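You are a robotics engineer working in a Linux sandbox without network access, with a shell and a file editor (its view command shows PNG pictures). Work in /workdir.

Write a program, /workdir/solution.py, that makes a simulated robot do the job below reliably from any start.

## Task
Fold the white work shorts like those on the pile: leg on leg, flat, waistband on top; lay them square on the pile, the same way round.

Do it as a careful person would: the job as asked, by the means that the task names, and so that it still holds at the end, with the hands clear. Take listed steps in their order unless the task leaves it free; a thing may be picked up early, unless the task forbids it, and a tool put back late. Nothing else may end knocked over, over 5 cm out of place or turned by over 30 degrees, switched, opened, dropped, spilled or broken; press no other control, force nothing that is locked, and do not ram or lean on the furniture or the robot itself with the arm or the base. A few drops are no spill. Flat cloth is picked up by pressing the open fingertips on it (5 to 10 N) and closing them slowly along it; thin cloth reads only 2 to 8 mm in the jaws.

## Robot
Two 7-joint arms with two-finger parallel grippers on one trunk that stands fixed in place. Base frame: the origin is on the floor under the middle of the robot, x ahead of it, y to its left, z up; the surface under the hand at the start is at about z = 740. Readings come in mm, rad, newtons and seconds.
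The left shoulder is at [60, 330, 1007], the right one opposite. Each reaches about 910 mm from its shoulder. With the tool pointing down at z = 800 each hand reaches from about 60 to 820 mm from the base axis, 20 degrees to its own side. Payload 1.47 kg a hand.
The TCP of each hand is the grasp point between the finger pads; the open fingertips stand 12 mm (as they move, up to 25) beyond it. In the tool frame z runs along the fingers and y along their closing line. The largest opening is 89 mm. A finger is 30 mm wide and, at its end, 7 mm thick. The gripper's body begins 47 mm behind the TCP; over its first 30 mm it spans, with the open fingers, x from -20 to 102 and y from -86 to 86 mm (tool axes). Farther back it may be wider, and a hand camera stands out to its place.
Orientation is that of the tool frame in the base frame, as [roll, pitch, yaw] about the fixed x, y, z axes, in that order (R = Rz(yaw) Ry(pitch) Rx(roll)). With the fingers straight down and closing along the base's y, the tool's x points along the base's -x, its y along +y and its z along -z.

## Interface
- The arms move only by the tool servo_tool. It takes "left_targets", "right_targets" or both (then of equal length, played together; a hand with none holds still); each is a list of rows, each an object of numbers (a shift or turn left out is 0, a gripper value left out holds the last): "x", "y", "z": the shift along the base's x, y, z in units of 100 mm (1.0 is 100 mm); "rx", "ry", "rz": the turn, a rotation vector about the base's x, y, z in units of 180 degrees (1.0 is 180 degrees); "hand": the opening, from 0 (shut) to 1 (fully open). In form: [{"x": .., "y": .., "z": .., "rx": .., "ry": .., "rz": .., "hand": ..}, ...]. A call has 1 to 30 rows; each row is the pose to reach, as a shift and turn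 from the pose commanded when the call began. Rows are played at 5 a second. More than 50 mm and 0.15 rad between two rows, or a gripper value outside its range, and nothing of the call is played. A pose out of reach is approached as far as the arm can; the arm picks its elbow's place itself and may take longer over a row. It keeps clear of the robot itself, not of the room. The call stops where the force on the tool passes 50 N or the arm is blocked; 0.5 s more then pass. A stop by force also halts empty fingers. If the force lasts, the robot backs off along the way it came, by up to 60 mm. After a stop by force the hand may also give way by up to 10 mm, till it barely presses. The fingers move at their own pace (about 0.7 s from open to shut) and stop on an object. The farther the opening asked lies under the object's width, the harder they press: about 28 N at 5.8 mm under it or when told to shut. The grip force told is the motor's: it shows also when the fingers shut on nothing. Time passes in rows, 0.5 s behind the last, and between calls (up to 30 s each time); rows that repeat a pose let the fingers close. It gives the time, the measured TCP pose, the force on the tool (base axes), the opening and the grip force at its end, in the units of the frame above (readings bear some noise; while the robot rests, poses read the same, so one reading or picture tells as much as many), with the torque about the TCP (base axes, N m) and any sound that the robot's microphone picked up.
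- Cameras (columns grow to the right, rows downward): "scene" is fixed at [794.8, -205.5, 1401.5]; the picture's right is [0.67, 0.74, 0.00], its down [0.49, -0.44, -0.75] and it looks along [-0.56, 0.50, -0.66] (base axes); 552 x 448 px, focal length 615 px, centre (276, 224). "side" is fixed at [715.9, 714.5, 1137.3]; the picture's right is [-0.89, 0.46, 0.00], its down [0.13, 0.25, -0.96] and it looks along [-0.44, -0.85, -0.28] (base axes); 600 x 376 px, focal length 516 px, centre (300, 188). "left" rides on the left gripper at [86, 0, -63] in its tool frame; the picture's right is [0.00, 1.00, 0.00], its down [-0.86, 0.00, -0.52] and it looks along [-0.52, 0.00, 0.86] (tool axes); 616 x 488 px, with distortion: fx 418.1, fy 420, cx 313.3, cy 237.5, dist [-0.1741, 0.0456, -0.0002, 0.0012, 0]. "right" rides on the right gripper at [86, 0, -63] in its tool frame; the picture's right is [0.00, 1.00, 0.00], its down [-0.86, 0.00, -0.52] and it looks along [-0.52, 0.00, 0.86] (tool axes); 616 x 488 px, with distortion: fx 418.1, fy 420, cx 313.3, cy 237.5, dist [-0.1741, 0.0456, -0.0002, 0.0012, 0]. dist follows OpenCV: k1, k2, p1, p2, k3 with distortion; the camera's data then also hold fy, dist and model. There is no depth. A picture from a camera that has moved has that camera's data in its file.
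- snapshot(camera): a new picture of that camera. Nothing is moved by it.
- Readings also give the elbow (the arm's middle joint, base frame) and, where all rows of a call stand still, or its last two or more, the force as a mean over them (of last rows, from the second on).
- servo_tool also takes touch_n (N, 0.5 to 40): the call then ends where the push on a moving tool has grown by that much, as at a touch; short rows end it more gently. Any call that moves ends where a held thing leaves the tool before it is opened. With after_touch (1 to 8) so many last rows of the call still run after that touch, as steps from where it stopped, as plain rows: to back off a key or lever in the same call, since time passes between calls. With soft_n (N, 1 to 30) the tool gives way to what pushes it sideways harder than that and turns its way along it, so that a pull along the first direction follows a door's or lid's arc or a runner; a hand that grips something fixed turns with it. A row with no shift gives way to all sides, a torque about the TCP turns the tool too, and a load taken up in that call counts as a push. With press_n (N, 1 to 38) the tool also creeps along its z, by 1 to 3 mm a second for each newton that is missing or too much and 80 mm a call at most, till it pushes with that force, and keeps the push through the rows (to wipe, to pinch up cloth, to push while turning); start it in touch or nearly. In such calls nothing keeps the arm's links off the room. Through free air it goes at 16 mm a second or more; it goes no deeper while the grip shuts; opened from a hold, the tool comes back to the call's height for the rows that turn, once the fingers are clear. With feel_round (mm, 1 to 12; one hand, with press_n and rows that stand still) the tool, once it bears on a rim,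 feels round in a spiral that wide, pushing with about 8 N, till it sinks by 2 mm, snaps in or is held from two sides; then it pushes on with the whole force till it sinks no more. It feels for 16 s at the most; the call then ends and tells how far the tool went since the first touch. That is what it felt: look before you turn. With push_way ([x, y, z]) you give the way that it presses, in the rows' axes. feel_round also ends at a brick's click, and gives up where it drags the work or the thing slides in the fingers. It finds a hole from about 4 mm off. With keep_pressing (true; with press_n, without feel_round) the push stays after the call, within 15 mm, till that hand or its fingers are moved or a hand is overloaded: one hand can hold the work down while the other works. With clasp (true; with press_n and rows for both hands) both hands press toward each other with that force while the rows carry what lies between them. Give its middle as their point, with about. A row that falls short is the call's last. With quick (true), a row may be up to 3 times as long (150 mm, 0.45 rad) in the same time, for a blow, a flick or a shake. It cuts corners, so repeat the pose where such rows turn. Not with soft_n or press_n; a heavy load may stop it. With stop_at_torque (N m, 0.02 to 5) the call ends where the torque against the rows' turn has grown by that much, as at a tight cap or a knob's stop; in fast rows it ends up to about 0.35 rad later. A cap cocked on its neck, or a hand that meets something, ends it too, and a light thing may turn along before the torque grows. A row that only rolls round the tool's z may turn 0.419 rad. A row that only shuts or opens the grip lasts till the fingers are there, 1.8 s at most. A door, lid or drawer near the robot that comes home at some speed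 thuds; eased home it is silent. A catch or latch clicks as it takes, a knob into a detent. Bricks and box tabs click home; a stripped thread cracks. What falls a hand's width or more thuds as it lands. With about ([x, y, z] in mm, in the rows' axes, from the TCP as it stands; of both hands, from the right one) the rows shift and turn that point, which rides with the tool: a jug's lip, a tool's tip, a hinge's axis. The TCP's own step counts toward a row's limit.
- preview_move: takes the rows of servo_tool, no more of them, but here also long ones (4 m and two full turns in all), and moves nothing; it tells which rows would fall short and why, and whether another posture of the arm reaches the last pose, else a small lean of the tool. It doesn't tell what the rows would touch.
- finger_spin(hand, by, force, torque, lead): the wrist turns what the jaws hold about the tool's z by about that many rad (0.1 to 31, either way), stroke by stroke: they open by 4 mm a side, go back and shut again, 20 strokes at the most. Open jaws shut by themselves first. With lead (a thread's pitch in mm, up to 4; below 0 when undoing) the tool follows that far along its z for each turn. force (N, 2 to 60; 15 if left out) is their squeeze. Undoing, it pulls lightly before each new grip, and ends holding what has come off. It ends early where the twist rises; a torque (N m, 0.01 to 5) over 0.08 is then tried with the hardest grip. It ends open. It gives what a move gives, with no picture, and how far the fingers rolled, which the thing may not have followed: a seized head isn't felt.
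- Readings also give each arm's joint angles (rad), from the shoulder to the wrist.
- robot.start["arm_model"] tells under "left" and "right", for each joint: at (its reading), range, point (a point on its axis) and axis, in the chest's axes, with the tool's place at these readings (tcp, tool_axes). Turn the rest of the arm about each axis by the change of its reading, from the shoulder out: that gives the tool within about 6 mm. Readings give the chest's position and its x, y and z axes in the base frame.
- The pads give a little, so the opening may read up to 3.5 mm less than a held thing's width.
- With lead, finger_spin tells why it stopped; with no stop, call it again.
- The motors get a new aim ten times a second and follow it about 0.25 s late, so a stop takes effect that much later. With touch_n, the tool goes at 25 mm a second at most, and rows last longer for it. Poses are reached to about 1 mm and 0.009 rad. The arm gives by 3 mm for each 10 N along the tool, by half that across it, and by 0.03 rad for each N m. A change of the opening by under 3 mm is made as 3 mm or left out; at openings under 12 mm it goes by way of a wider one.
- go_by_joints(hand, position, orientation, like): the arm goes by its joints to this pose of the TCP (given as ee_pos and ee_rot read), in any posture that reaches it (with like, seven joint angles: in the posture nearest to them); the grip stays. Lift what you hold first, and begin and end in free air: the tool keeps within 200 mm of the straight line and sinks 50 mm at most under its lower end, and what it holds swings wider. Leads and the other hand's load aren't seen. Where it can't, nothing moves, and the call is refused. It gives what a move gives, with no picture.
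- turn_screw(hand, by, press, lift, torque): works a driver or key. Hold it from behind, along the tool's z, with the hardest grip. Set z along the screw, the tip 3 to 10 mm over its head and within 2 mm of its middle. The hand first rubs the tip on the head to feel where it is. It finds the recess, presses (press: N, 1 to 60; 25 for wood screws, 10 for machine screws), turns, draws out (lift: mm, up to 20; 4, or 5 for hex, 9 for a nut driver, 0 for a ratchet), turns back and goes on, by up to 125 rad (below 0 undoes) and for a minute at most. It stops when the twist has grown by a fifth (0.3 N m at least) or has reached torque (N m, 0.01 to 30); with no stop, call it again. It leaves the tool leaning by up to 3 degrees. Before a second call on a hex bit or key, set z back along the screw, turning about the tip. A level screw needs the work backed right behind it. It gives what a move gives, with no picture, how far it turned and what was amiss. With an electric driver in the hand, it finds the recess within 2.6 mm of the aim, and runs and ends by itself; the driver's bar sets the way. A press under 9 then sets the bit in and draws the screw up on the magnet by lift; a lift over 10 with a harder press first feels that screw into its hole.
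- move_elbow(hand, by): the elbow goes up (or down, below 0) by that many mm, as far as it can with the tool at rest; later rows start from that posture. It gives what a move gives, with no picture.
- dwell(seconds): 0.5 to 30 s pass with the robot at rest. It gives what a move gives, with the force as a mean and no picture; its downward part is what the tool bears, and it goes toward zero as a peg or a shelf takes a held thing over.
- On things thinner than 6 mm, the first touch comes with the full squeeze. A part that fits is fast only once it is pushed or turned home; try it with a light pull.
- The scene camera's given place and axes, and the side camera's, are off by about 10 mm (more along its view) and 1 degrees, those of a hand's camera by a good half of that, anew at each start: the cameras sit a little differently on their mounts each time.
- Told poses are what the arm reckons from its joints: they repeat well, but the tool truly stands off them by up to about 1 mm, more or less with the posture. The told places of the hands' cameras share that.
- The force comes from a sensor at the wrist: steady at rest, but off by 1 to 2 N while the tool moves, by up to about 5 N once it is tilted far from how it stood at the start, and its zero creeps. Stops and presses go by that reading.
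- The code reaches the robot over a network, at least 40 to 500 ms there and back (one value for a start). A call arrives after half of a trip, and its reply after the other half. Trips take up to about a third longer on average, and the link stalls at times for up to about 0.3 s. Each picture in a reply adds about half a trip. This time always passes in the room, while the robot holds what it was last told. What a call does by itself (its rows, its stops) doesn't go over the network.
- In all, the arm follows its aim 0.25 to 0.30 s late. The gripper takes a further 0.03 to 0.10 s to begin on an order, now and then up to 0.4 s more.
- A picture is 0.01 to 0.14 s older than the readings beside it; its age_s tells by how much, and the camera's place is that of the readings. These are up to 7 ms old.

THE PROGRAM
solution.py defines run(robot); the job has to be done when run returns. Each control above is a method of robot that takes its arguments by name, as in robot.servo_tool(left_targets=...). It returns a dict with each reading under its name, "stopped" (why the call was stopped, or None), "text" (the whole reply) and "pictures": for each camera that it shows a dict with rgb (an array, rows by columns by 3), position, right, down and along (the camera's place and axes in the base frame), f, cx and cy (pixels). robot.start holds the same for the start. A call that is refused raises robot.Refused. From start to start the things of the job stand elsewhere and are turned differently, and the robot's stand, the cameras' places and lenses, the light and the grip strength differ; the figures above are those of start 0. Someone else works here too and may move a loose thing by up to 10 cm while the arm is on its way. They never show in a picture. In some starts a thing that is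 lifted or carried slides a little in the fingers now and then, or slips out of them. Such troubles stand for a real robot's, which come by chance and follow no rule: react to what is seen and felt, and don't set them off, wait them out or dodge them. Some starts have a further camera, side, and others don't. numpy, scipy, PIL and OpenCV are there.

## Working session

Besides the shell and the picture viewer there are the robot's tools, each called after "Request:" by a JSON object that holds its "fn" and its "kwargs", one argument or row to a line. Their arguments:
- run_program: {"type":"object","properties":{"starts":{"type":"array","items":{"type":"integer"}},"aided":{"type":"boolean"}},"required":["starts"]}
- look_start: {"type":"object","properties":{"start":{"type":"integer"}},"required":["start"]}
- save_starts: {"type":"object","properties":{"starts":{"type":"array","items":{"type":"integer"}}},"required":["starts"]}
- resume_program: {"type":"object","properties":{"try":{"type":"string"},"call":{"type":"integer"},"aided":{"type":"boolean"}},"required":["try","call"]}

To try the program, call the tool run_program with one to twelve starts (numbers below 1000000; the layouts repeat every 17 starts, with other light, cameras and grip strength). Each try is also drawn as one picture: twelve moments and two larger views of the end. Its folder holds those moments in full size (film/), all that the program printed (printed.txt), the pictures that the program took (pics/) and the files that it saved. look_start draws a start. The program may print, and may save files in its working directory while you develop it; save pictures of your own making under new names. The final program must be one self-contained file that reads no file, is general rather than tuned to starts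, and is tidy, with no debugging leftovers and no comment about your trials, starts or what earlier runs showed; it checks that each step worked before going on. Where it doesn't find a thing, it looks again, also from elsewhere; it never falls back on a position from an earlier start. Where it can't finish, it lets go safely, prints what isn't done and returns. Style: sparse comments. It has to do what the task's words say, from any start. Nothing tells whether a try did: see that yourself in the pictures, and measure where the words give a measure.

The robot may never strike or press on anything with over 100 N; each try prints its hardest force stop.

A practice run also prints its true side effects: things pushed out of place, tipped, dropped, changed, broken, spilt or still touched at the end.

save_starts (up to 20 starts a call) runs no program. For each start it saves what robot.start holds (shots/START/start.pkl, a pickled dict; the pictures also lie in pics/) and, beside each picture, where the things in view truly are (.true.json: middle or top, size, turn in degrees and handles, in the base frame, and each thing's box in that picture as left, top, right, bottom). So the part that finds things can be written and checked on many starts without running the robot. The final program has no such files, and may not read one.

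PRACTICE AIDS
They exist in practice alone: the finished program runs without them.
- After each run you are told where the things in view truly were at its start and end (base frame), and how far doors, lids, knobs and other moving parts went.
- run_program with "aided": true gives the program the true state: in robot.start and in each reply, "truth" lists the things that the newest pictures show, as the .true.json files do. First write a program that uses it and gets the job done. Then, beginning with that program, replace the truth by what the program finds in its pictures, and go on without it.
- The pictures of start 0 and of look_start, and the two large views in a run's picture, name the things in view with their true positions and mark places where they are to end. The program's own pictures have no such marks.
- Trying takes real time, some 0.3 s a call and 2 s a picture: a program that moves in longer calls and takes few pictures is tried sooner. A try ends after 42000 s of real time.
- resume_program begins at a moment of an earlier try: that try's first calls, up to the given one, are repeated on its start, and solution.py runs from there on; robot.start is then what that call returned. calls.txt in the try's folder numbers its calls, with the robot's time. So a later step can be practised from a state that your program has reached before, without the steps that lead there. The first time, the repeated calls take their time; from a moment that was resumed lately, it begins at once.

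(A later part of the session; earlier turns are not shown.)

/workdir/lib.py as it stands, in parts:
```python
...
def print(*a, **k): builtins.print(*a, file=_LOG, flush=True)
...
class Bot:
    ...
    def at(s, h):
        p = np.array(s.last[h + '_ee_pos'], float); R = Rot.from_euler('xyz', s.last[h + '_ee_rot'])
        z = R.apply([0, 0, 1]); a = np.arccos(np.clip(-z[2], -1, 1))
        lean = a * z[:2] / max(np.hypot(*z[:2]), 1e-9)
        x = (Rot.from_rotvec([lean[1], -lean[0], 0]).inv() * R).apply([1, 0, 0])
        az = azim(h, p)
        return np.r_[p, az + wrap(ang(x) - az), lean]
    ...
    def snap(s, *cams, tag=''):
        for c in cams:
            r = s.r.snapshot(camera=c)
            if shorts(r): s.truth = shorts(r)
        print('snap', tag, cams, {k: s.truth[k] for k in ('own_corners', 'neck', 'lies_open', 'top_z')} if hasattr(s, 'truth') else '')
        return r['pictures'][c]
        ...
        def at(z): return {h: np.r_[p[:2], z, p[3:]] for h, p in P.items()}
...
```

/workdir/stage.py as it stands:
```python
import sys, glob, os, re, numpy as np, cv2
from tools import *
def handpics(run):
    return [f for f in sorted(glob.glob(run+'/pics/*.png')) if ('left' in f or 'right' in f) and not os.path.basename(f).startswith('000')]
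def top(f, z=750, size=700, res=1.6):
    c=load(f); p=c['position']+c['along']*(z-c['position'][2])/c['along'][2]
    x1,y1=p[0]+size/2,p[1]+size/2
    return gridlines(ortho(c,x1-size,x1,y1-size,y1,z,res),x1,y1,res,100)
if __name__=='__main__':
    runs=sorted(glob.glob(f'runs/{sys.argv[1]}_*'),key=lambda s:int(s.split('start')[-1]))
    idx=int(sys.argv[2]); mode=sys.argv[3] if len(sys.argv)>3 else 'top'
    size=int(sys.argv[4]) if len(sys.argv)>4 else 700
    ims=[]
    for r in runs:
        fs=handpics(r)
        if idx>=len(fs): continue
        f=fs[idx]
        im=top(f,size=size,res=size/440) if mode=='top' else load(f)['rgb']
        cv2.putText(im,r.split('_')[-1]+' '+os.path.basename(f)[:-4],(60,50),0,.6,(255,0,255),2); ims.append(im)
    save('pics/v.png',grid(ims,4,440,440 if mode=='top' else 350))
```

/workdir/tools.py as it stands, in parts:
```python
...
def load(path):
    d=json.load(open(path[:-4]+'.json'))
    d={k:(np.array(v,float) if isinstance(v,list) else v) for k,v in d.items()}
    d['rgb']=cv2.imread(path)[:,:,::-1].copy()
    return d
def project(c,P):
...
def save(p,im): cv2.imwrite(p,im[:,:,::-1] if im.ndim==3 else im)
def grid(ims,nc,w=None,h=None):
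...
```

View /workdir/pics/a.png

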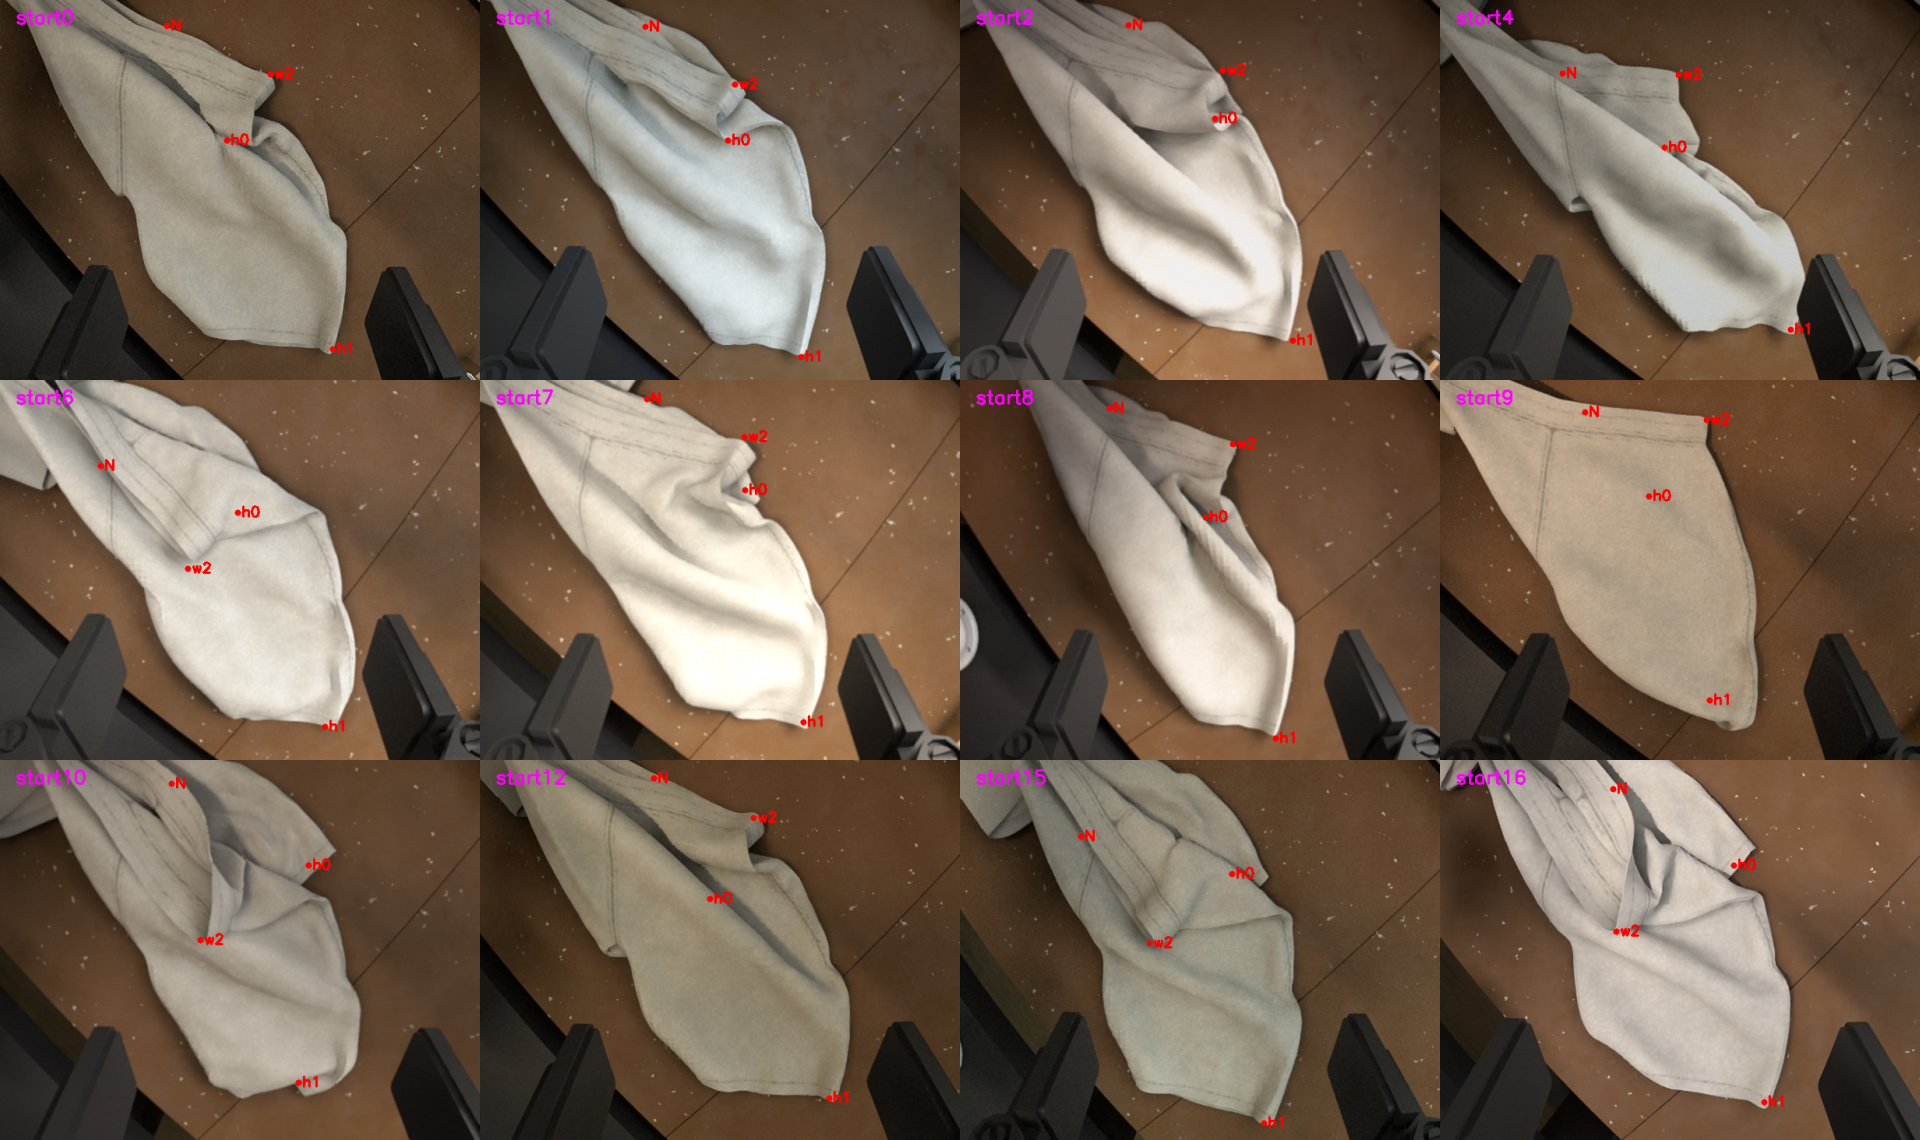

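View /workdir/pics/b.png

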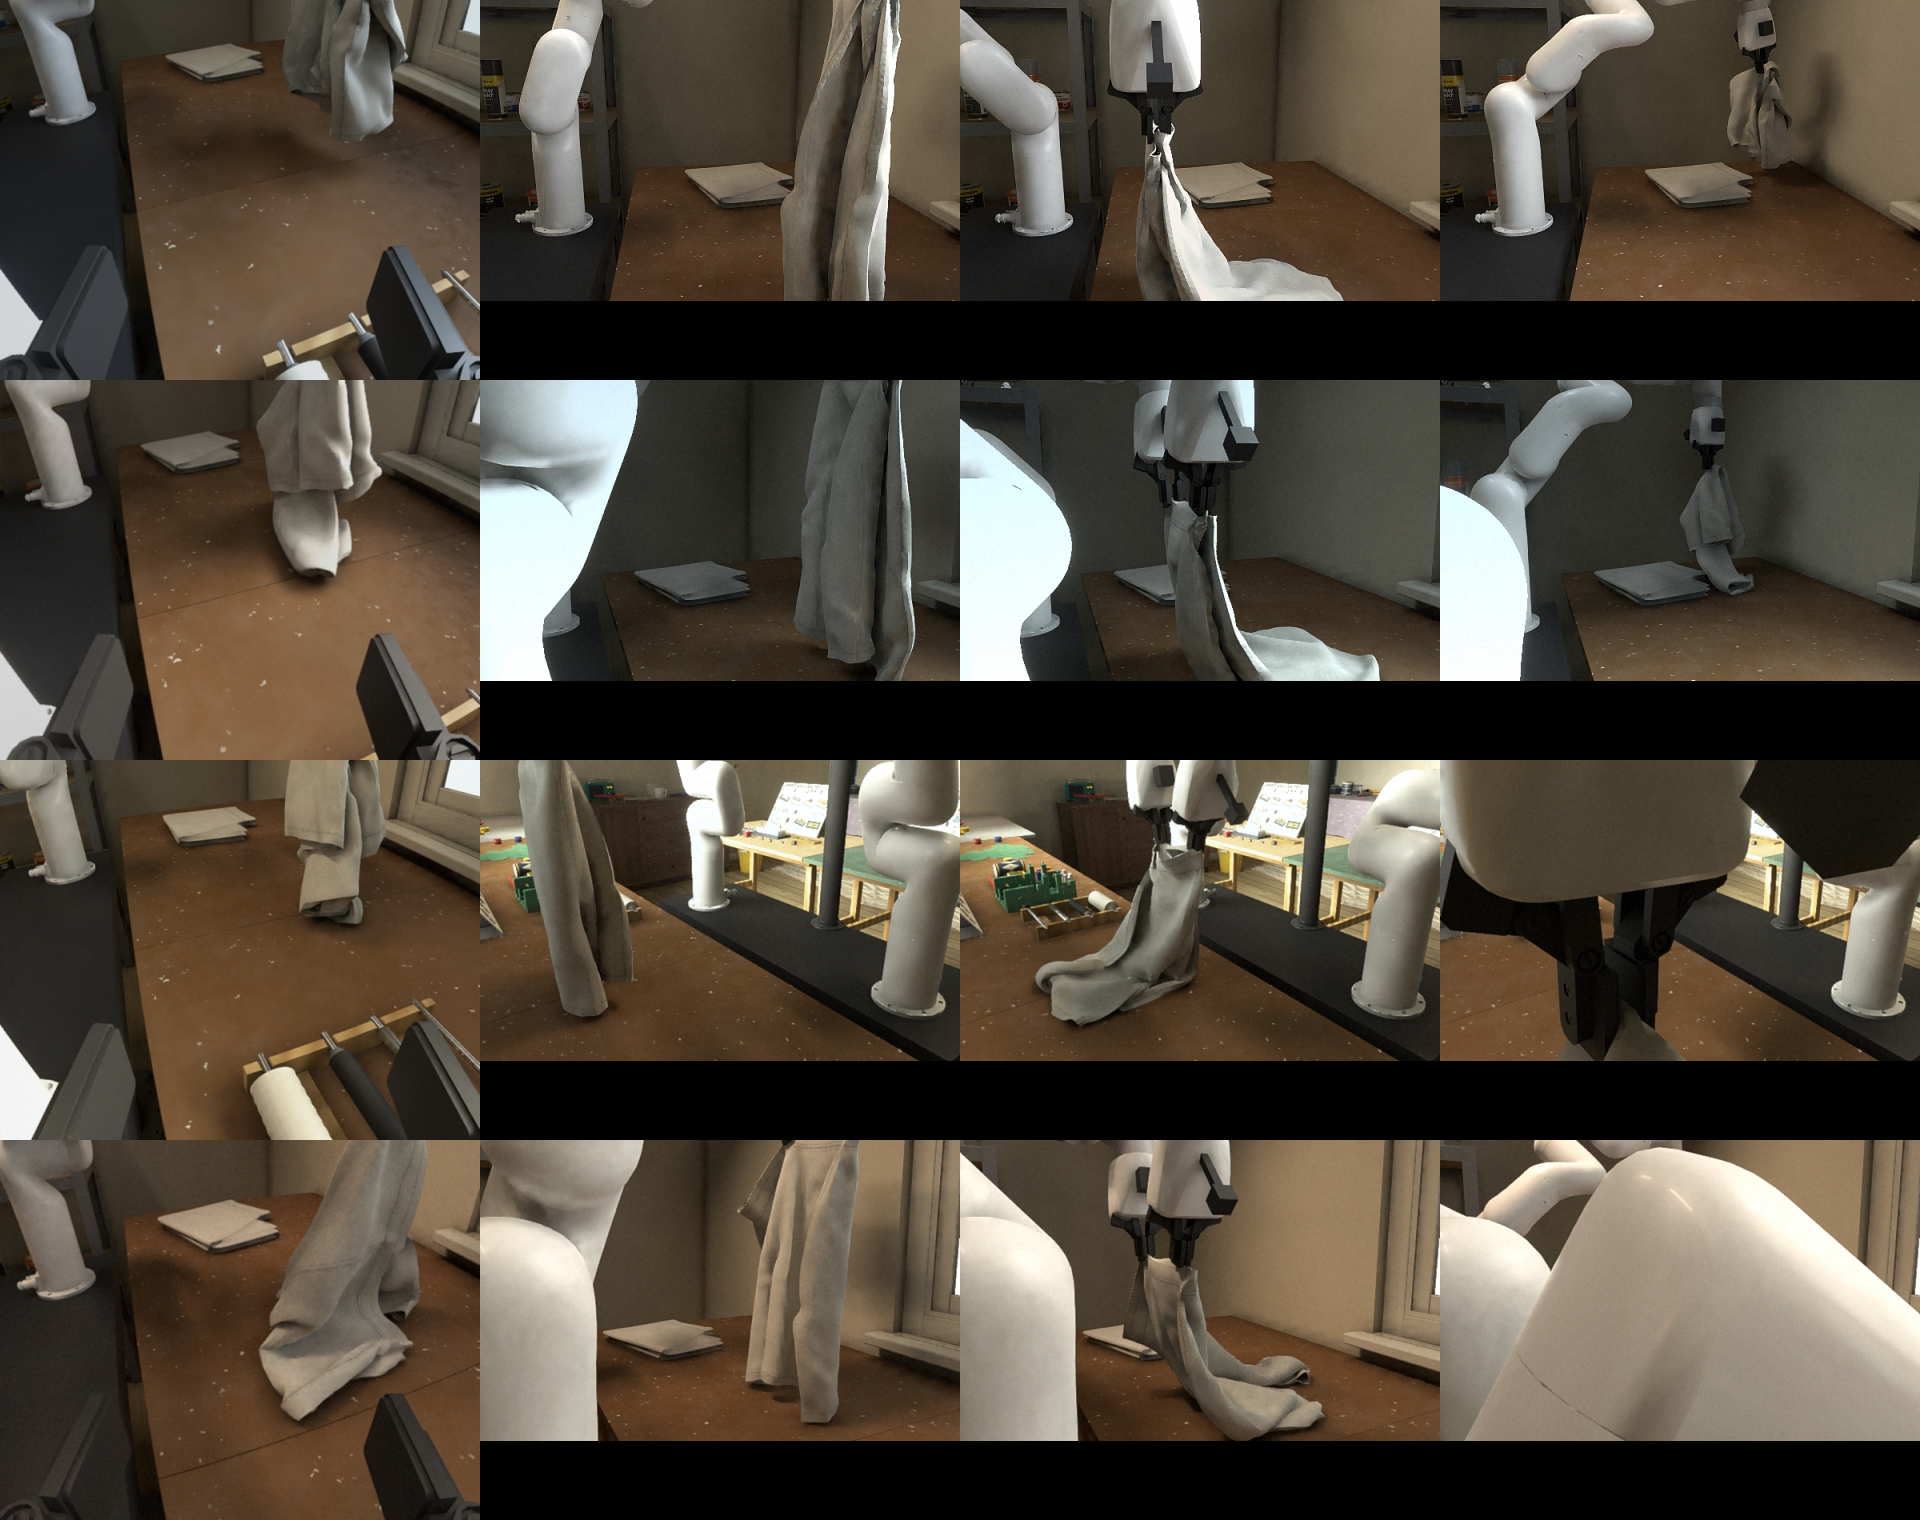

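```bash
cd /workdir && cat kin.py; cat > t2.py <<'E'
import json,glob,numpy as np,re
pil={}
for k in range(17):
    T=[t for f in glob.glob(f'shots/{k}/pics/*.true.json') for t in json.load(open(f))['things']]
    P=[t for t in T if t['name'].startswith('folded') and t['centre'][2]>760]
    S=[t for t in T if t['name']=='white work shorts'][0]
    if not P: print(k,'none',S['centre']); continue
    p=P[0]; a=np.radians(p['yaw']+90); f=np.array([np.cos(a),np.sin(a)]); l=np.array([-f[1],f[0]]); c=np.array(p['centre'][:2])
    K=c-139*f+158*l; R=K-280*l; sh=np.array([60,-330]); sl=np.array([60,330])
    print(k,'c',c,'psi',round(np.degrees(a)),'K',K.round(),'R',R.round(),'dR',round(np.linalg.norm(R-sh)),'dR start',round(np.linalg.norm(R+272*f-sh)),'left far',round(np.linalg.norm(K+278*f-sl)),round(np.linalg.norm(K+278*f-197*l-sl)),'heap',S['centre'])
E
python3 t2.py
```

```text
import numpy as np, pickle
from scipy.spatial.transform import Rotation as Rot
from scipy.optimize import least_squares
D=pickle.load(open('/workdir/shots/0/start.pkl','rb'))
def rod(a,t):
    K=np.array([[0,-a[2],a[1]],[a[2],0,-a[0]],[-a[1],a[0],0]])
    return np.eye(3)+np.sin(t)*K+(1-np.cos(t))*K@K
def fk(h,q,full=False):
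    m=D['arm_model'][h]; R=np.eye(3); t=np.array(D['chest position'],float); pts=[];ax=[]
    for i in range(7):
        a=np.array(m['axis'][i]); a=a/np.linalg.norm(a); p=np.array(m['point'][i])
        pts.append(R@p+t); ax.append(R@a)
        Ri=rod(a,q[i]-m['at'][i]); t=R@(p-Ri@p)+t; R=R@Ri
    out=R@np.array(m['tcp'])+t, R@np.array(m['tool_axes']).T
    return out+(np.array(pts),np.array(ax)) if full else out
def ik(h,p,R,q0=None,n=60):
    m=D['arm_model'][h]; rg=np.array(m['range']); q=np.array(q0 if q0 is not None else m['at'],float)
    R=R.as_matrix() if hasattr(R,'as_matrix') else R
    for i in range(n):
        a,B,pts,ax=fk(h,q,True)
        e=np.r_[(np.array(p)-a)/200,Rot.from_matrix(R@B.T).as_rotvec()]
        if np.linalg.norm(e)<1e-3: break
        J=np.vstack([np.cross(ax,a-pts).T/200,ax.T])
        dq=J.T@np.linalg.solve(J@J.T+.01*np.eye(6),e)
        q=np.clip(q+dq*min(1,.3/np.abs(dq).max()),rg[:,0]+.03,rg[:,1]-.03)
    return q,np.linalg.norm(e[:3])*200,np.linalg.norm(e[3:])
if __name__=='__main__':
    def down(yaw=0.0, lean=0.0):
        return Rot.from_euler('z', yaw) * Rot.from_euler('y', lean) * Rot.from_euler('xyz', [np.pi, 0, np.pi])
    for z,lean in [(750,0),(800,0),(1000,0),(1150,0),(1250,0),(1300,-.5),(1400,-.8),(1500,-1.2),(1600,-1.57)]:
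        print('z',z,'lean',lean)
        for x in range(850,199,-100):
            s=''
            for y in range(800,-501,-50):
                az=np.arctan2(y-330,x-60)
                R=Rot.from_euler('z',az)*down(0,lean)
                q,e,r=ik('left',[x,y,z],R,[-az,0,0,1.5,0,1.5,0]) 
                q2,e2,r2=ik('left',[x,y,z],R,[-az,0,0,1.5,0,1.5,2.8]) 
                s+='#' if min(e+r*100,e2+r2*100)<2 else '.'
            print(x,s)
0 c [506. 550.] psi 4 K [356. 698.] R [376. 419.] dR 813 dR start 966 left far 692 618 heap [481.0, 145.0, 773.0]
1 c [517. 533.] psi 16 K [340. 647.] R [417. 377.] dR 792 dR start 997 left far 674 635 heap [505.0, 107.0, 773.0]
2 c [509. 604.] psi -20 K [432. 800.] R [337. 537.] dR 910 dR start 939 left far 736 597 heap [531.0, 196.0, 773.0]
3 c [575. 303.] psi -9 K [462. 481.] R [419. 204.] dR 643 dR start 797 left far 685 652 heap [542.0, -174.0, 773.0]
4 c [447. 506.] psi 16 K [270. 620.] R [347. 350.] dR 738 dR start 934 left far 601 560 heap [495.0, 57.0, 773.0]
5 c [464. 398.] psi -2 K [331. 561.] R [321. 281.] dR 664 dR start 803 left far 591 542 heap [510.0, 4.0, 773.0]
6 c [435. 399.] psi 18 K [254. 506.] R [341. 240.] dR 635 dR start 848 left far 528 525 heap [424.0, 67.0, 773.0]
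7 c [596. 423.] psi 15 K [421. 540.] R [493. 269.] dR 739 dR start 966 left far 689 686 heap [511.0, 100.0, 773.0]
8 c [508. 662.] psi 20 K [323. 763.] R [419. 500.] dR 904 dR start 1109 left far 744 684 heap [477.0, 183.0, 773.0]
9 c [468. 496.] psi 21 K [282. 594.] R [382. 332.] dR 736 dR start 953 left far 603 580 heap [404.0, 52.0, 773.0]
10 c [517. 493.] psi -21 K [444. 690.] R [344. 429.] dR 810 dR start 852 left far 694 578 heap [539.0, 162.0, 773.0]
11 none [568.0, -193.0, 773.0]
12 c [482. 509.] psi 3 K [335. 660.] R [350. 380.] dR 767 dR start 916 left far 651 582 heap [488.0, 178.0, 773.0]
13 c [614. 336.] psi -5 K [489. 506.] R [465. 227.] dR 688 dR start 861 left far 722 691 heap [589.0, -6.0, 773.0]
14 none [505.0, -5.0, 773.0]
15 c [493. 601.] psi 0 K [354. 759.] R [354. 479.] dR 861 dR start 987 left far 715 617 heap [540.0, 254.0, 773.0]
16 c [535. 704.] psi 17 K [356. 814.] R [438. 547.] dR 955 dR start 1149 left far 797 725 heap [616.0, 178.0, 773.0]
```

```bash
cd /workdir && cat > t1.py <<'E'
from stage import *
import ast
ims=[]
for k in (0,2,7,16):
    r=f'runs/006_start{k}'
    f=handpics(r)[1]; c=load(f)
    sn=[l for l in open(r+'/log.txt') if l.startswith('snap')][0]
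    T=ast.literal_eval(sn[sn.index('{'):]); P=np.array(T['own_corners']+[T['neck']])
    im=c['rgb'].copy(); uv=project(c,P)
    im=cv2.resize(im[40:400,110:510],None,fx=2.2,fy=2.2,interpolation=cv2.INTER_CUBIC)
    for n,p in zip(['h0','h1','w2','w3','N'],(uv-[110,40])*2.2):
        cv2.circle(im,tuple(map(int,p)),3,(255,0,0),-1); cv2.putText(im,n,tuple(map(int,p+5)),0,.6,(255,0,0),1)
    ims.append(im)
save('pics/a.png',grid(ims,2))
E
python3 t1.py
```

```text
(no output)
```

View /workdir/pics/a.png

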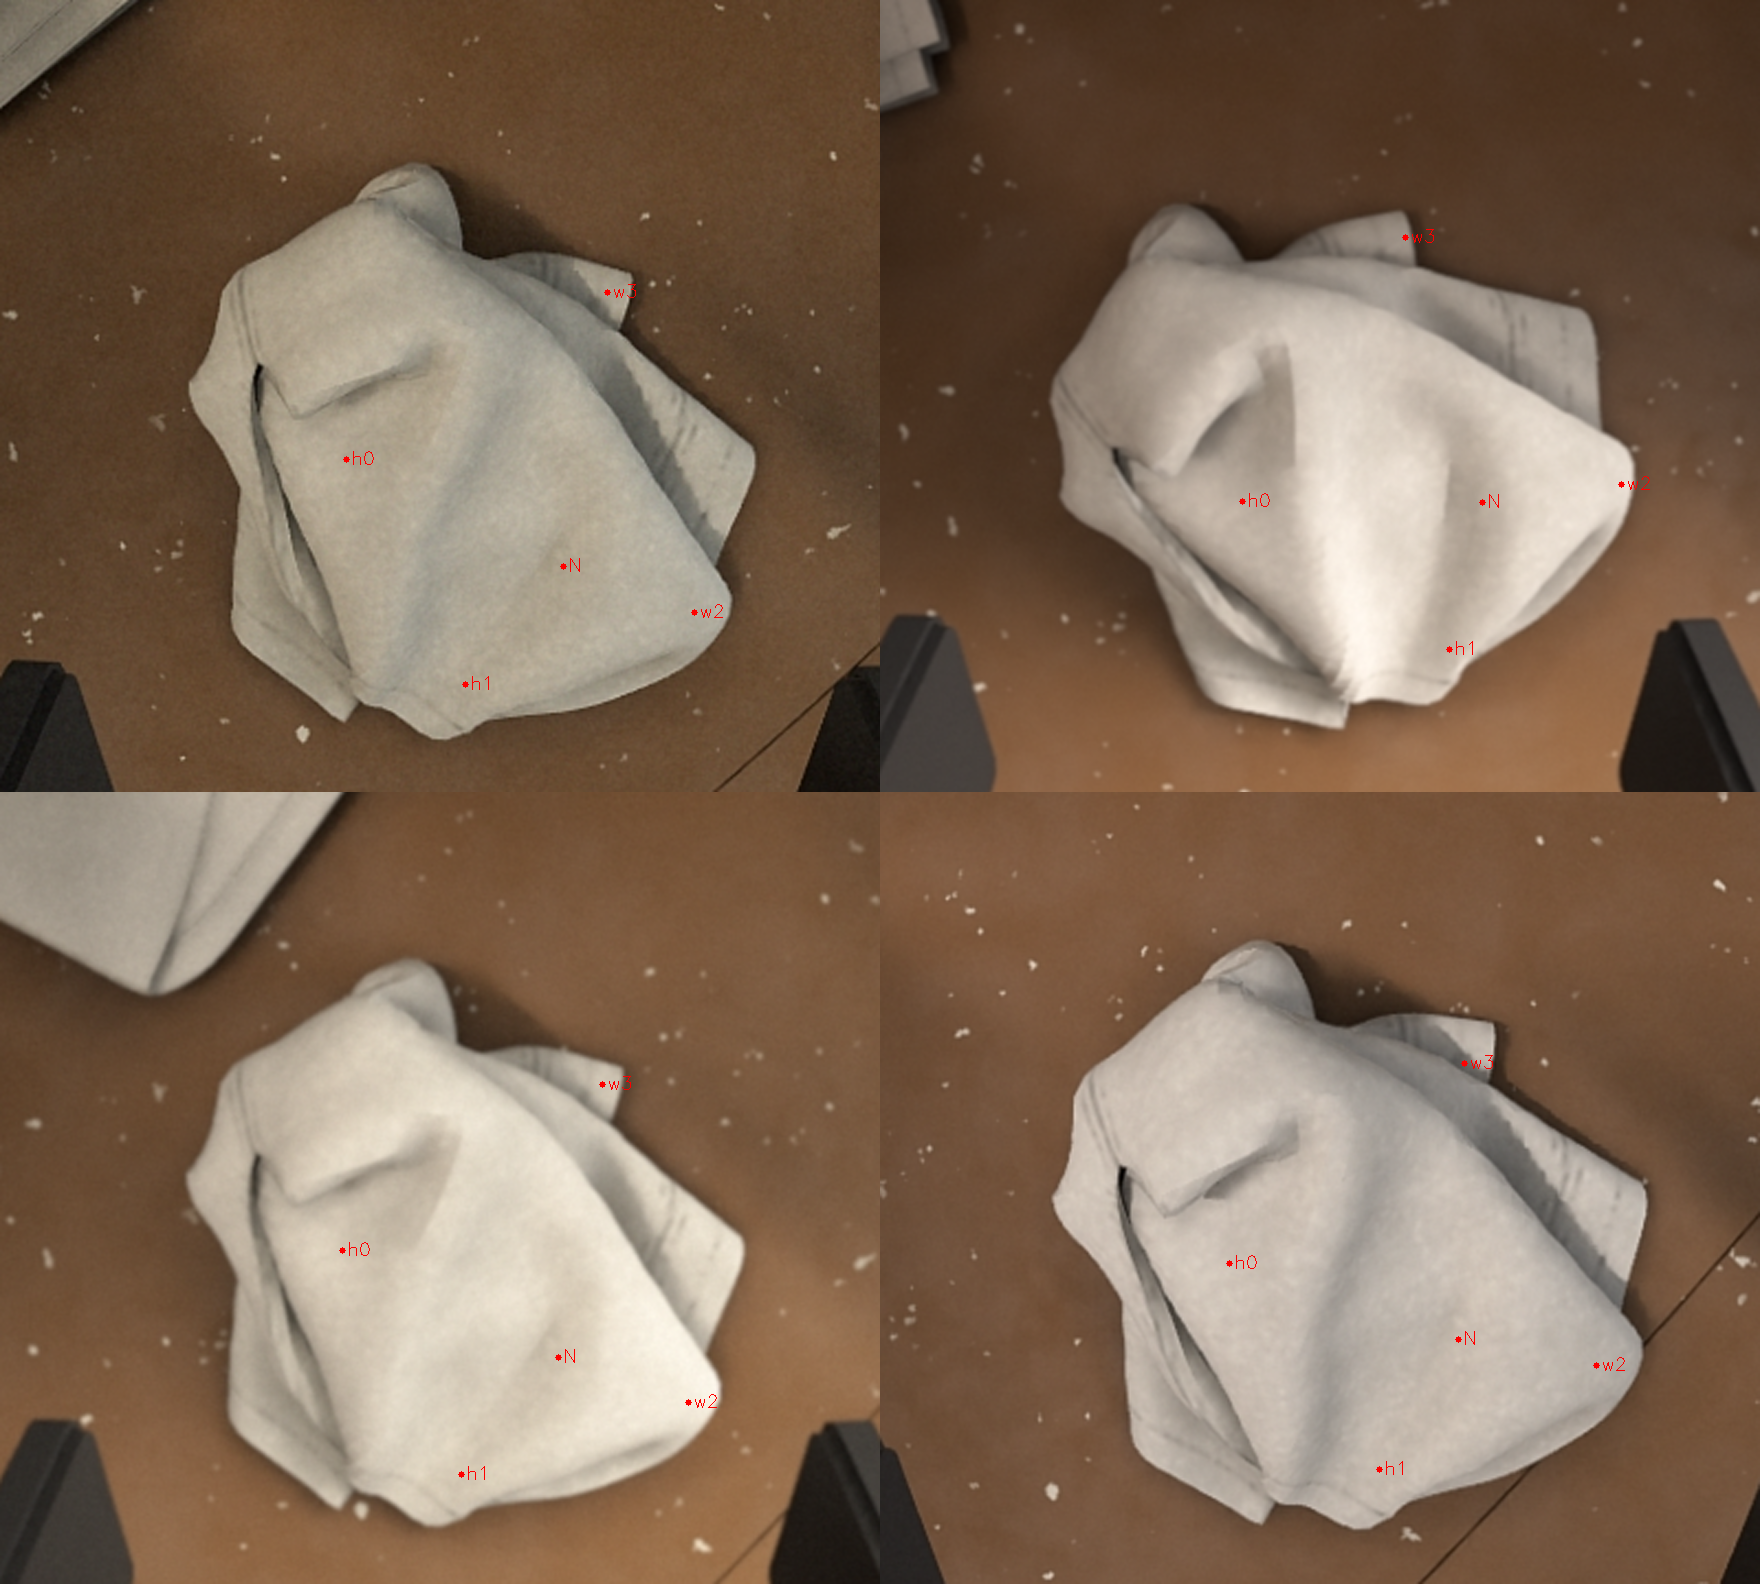

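```bash
cd /workdir && python3 - <<'E'
import pickle
D=pickle.load(open('shots/0/start.pkl','rb'))
print({k:(v if k!='rgb' else v.shape) for k,v in D['pictures']['left'].items()})
E
cat runs/006_start0/pics/032_left.json; echo; cat runs/006_start0/calls.txt | cut -c1-150 | sed -n 1,40p
cat > t1.py <<'E'
from stage import *
runs=sorted(glob.glob('runs/006_*'),key=lambda s:int(s.split('start')[-1]))
ims=[]
for r in runs:
    for i in (4,-1):
        im=load(handpics(r)[i])['rgb'].astype(np.float32); im=cv2.GaussianBlur(im,(0,0),1)
        L=np.log(im+4); a=L[...,0]-L[...,2]; b=L[...,2]
        H=np.histogram2d(b.ravel(),a.ravel(),bins=(100,140),range=((2,5.7),(-.4,1.6)))[0]
        H=cv2.applyColorMap(np.clip(np.log1p(H)*32,0,255).astype(np.uint8),cv2.COLORMAP_JET)[::-1,:,::-1]
        H=cv2.resize(H,None,fx=2,fy=2,interpolation=cv2.INTER_NEAREST).copy()
        for v in (0,.5,1): cv2.line(H,(int((v+.4)*140),0),(int((v+.4)*140),200),(255,255,255))
        cv2.putText(H,r.split('_')[-1]+f' {i}',(5,195),0,.5,(255,255,255),1); ims.append(H)
save('pics/a.png',grid(ims,6))
E
python3 t1.py
```

```text
{'position': array([ 407.8,  360.2, 1077.3]), 'right': array([0.0014, 1.    , 0.0014]), 'down': array([ 0.8564, -0.002 ,  0.5163]), 'along': array([ 5.163e-01,  3.000e-04, -8.564e-01]), 'f': 418.1, 'cx': 313.3, 'cy': 237.5, 'fy': 420.0, 'dist': array([-0.1741,  0.0456, -0.0002,  0.0012,  0.    ]), 'model': 'radial', 'age_s': 0.035, 'rgb': (488, 616, 3)}
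{"position": [426.8, 12.8, 1337.0], "right": [-0.6574, -0.7535, 0.0003], "down": [-0.7535, 0.6574, 0.005], "along": [-0.0041, 0.0031, -1.0], "f": 418.1, "cx": 313.3, "cy": 237.5, "fy": 420.0, "dist": [-0.1741, 0.0456, -0.0002, 0.0012, 0], "model": "radial", "age_s": 0.036}
1 4.6 s go_by_joints
2 8.2 s go_by_joints
3 10.6 s servo_tool
4 10.7 s snapshot
5 10.8 s snapshot
6 13.2 s servo_tool
7 15.1 s servo_tool
8 16.5 s servo_tool
9 18.3 s servo_tool
10 20.1 s servo_tool
11 24.9 s servo_tool
12 30.1 s servo_tool
13 32.2 s servo_tool
14 32.3 s snapshot
15 33.7 s servo_tool
16 35.7 s servo_tool
17 37.1 s servo_tool
18 39.1 s servo_tool
19 42.7 s servo_tool
20 44.3 s servo_tool
21 49.1 s servo_tool
22 50.3 s servo_tool
23 51.7 s servo_tool
24 54.0 s servo_tool
25 54.1 s snapshot
26 55.5 s servo_tool
27 56.7 s servo_tool
28 58.2 s servo_tool
29 60.1 s servo_tool
30 63.9 s servo_tool
31 65.8 s servo_tool
32 67.2 s servo_tool
33 69.3 s servo_tool
34 69.4 s snapshot
35 71.4 s servo_tool
36 72.6 s servo_tool
37 74.0 s servo_tool
38 75.2 s servo_tool
39 78.4 s servo_tool
40 80.4 s servo_tool
```

View /workdir/pics/a.png

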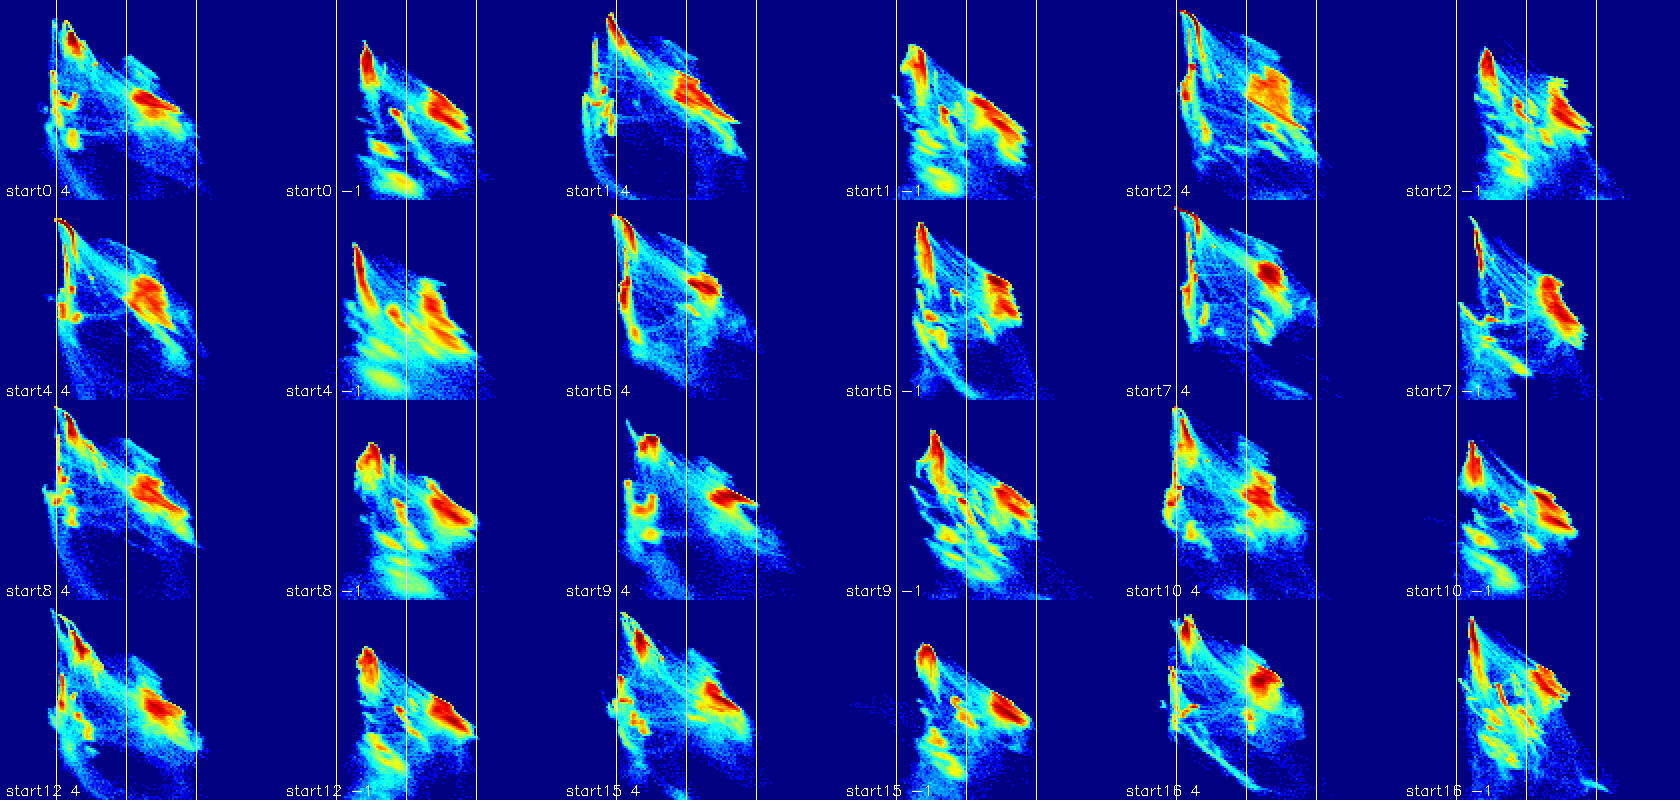

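```bash
cd /workdir && cat > vis.py <<'E'
FINGERS = [np.array([[0, 300], [150, 300], [200, 345], [200, 488], [0, 488]]), np.array([[616, 300], [470, 300], [420, 345], [420, 488], [616, 488]])]
def project(c, P):
    Q = np.asarray(P, float) - c['position']
    z = np.maximum(Q @ c['along'], 1)
    x, y = Q @ c['right'] / z, Q @ c['down'] / z
    k1, k2, p1, p2, k3 = c['dist']; r2 = np.minimum(x * x + y * y, 4)
    g = 1 + r2 * (k1 + r2 * (k2 + r2 * k3))
    x, y = x * g + 2 * p1 * x * y + p2 * (r2 + 2 * x * x), y * g + p1 * (r2 + 2 * y * y) + 2 * p2 * x * y
    return np.stack([c['cx'] + c['f'] * x, c['cy'] + c['fy'] * y], -1)
def ground(c, uv, z):
    K = np.array([[c['f'], 0, c['cx']], [0, c['fy'], c['cy']], [0, 0, 1]])
    n = cv2.undistortPoints(np.asarray(uv, float).reshape(-1, 1, 2), K, np.array(c['dist']))[:, 0]
    d = c['along'] + n[:, :1] * c['right'] + n[:, 1:] * c['down']
    return (c['position'] + d * (z - c['position'][2]) / np.minimum(d[:, 2:], -.05))[:, :2]
def disk(n): return cv2.getStructuringElement(cv2.MORPH_ELLIPSE, (n, n))
def cloth_mask(c, x0):
    L = np.log(cv2.GaussianBlur(c['rgb'].astype(np.float32), (0, 0), .9) + 4)
    tint, blue = L[..., 0] - L[..., 2], L[..., 2]
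    uv = np.stack(np.meshgrid(np.arange(616), np.arange(488)), -1)
    x = ground(c, uv, TABLE)[:, 0].reshape(488, 616)
    on = (x > x0 + 6) & (x < x0 + 640)
    near = cv2.fillPoly(np.zeros(on.shape, np.uint8), FINGERS, 1) > 0
    wood = on & ~near & (tint > .42)
    t, tb = np.median(tint[wood]), np.median(blue[wood])
    pale = on & ~near & (tint < t - .3) & (blue > tb + .3)
    if pale.sum() < 500: return np.zeros(on.shape, np.uint8)
    w, wb = np.median(tint[pale]), np.median(blue[pale])
    m = (tint < .55 * w + .45 * t) & (blue > np.where(on & ~near, min(tb + .1, wb - .9), wb - .42)) & (x < x0 + 640)
    m = cv2.morphologyEx(m.astype(np.uint8), cv2.MORPH_OPEN, disk(5))
    return m
def outline(c, x0, at, z=750):
    m = cloth_mask(c, x0); p = tuple(map(float, project(c, [at[0], at[1], z])))
    cs = [k for k in cv2.findContours(m, cv2.RETR_EXTERNAL, cv2.CHAIN_APPROX_NONE)[0] if cv2.contourArea(k) > 2000]
    k = max(cs, key=lambda k: cv2.pointPolygonTest(k, p, True))
    return ground(c, k[:, 0], z)
E
cat > t1.py <<'E'
from stage import *
TABLE=740
exec(open('vis.py').read())
X0={0:190,1:190,2:240,3:240,4:190,5:240,6:190,7:240,8:190,9:190,10:240,11:290,12:190,13:340,14:240,15:240,16:290}
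runs=sorted(glob.glob('runs/006_*'),key=lambda s:int(s.split('start')[-1]))
ims=[]
for r in runs:
    for i in (3,-1):
        c=load(handpics(r)[i]); m=cloth_mask(c,X0[int(r.split('start')[-1])])
        im=c['rgb'].copy(); cv2.drawContours(im,cv2.findContours(m,cv2.RETR_LIST,cv2.CHAIN_APPROX_NONE)[0],-1,(0,255,0),2); ims.append(im)
save('pics/a.png',grid(ims,6,330,262))
E
python3 t1.py
```

```text
(no output)
```

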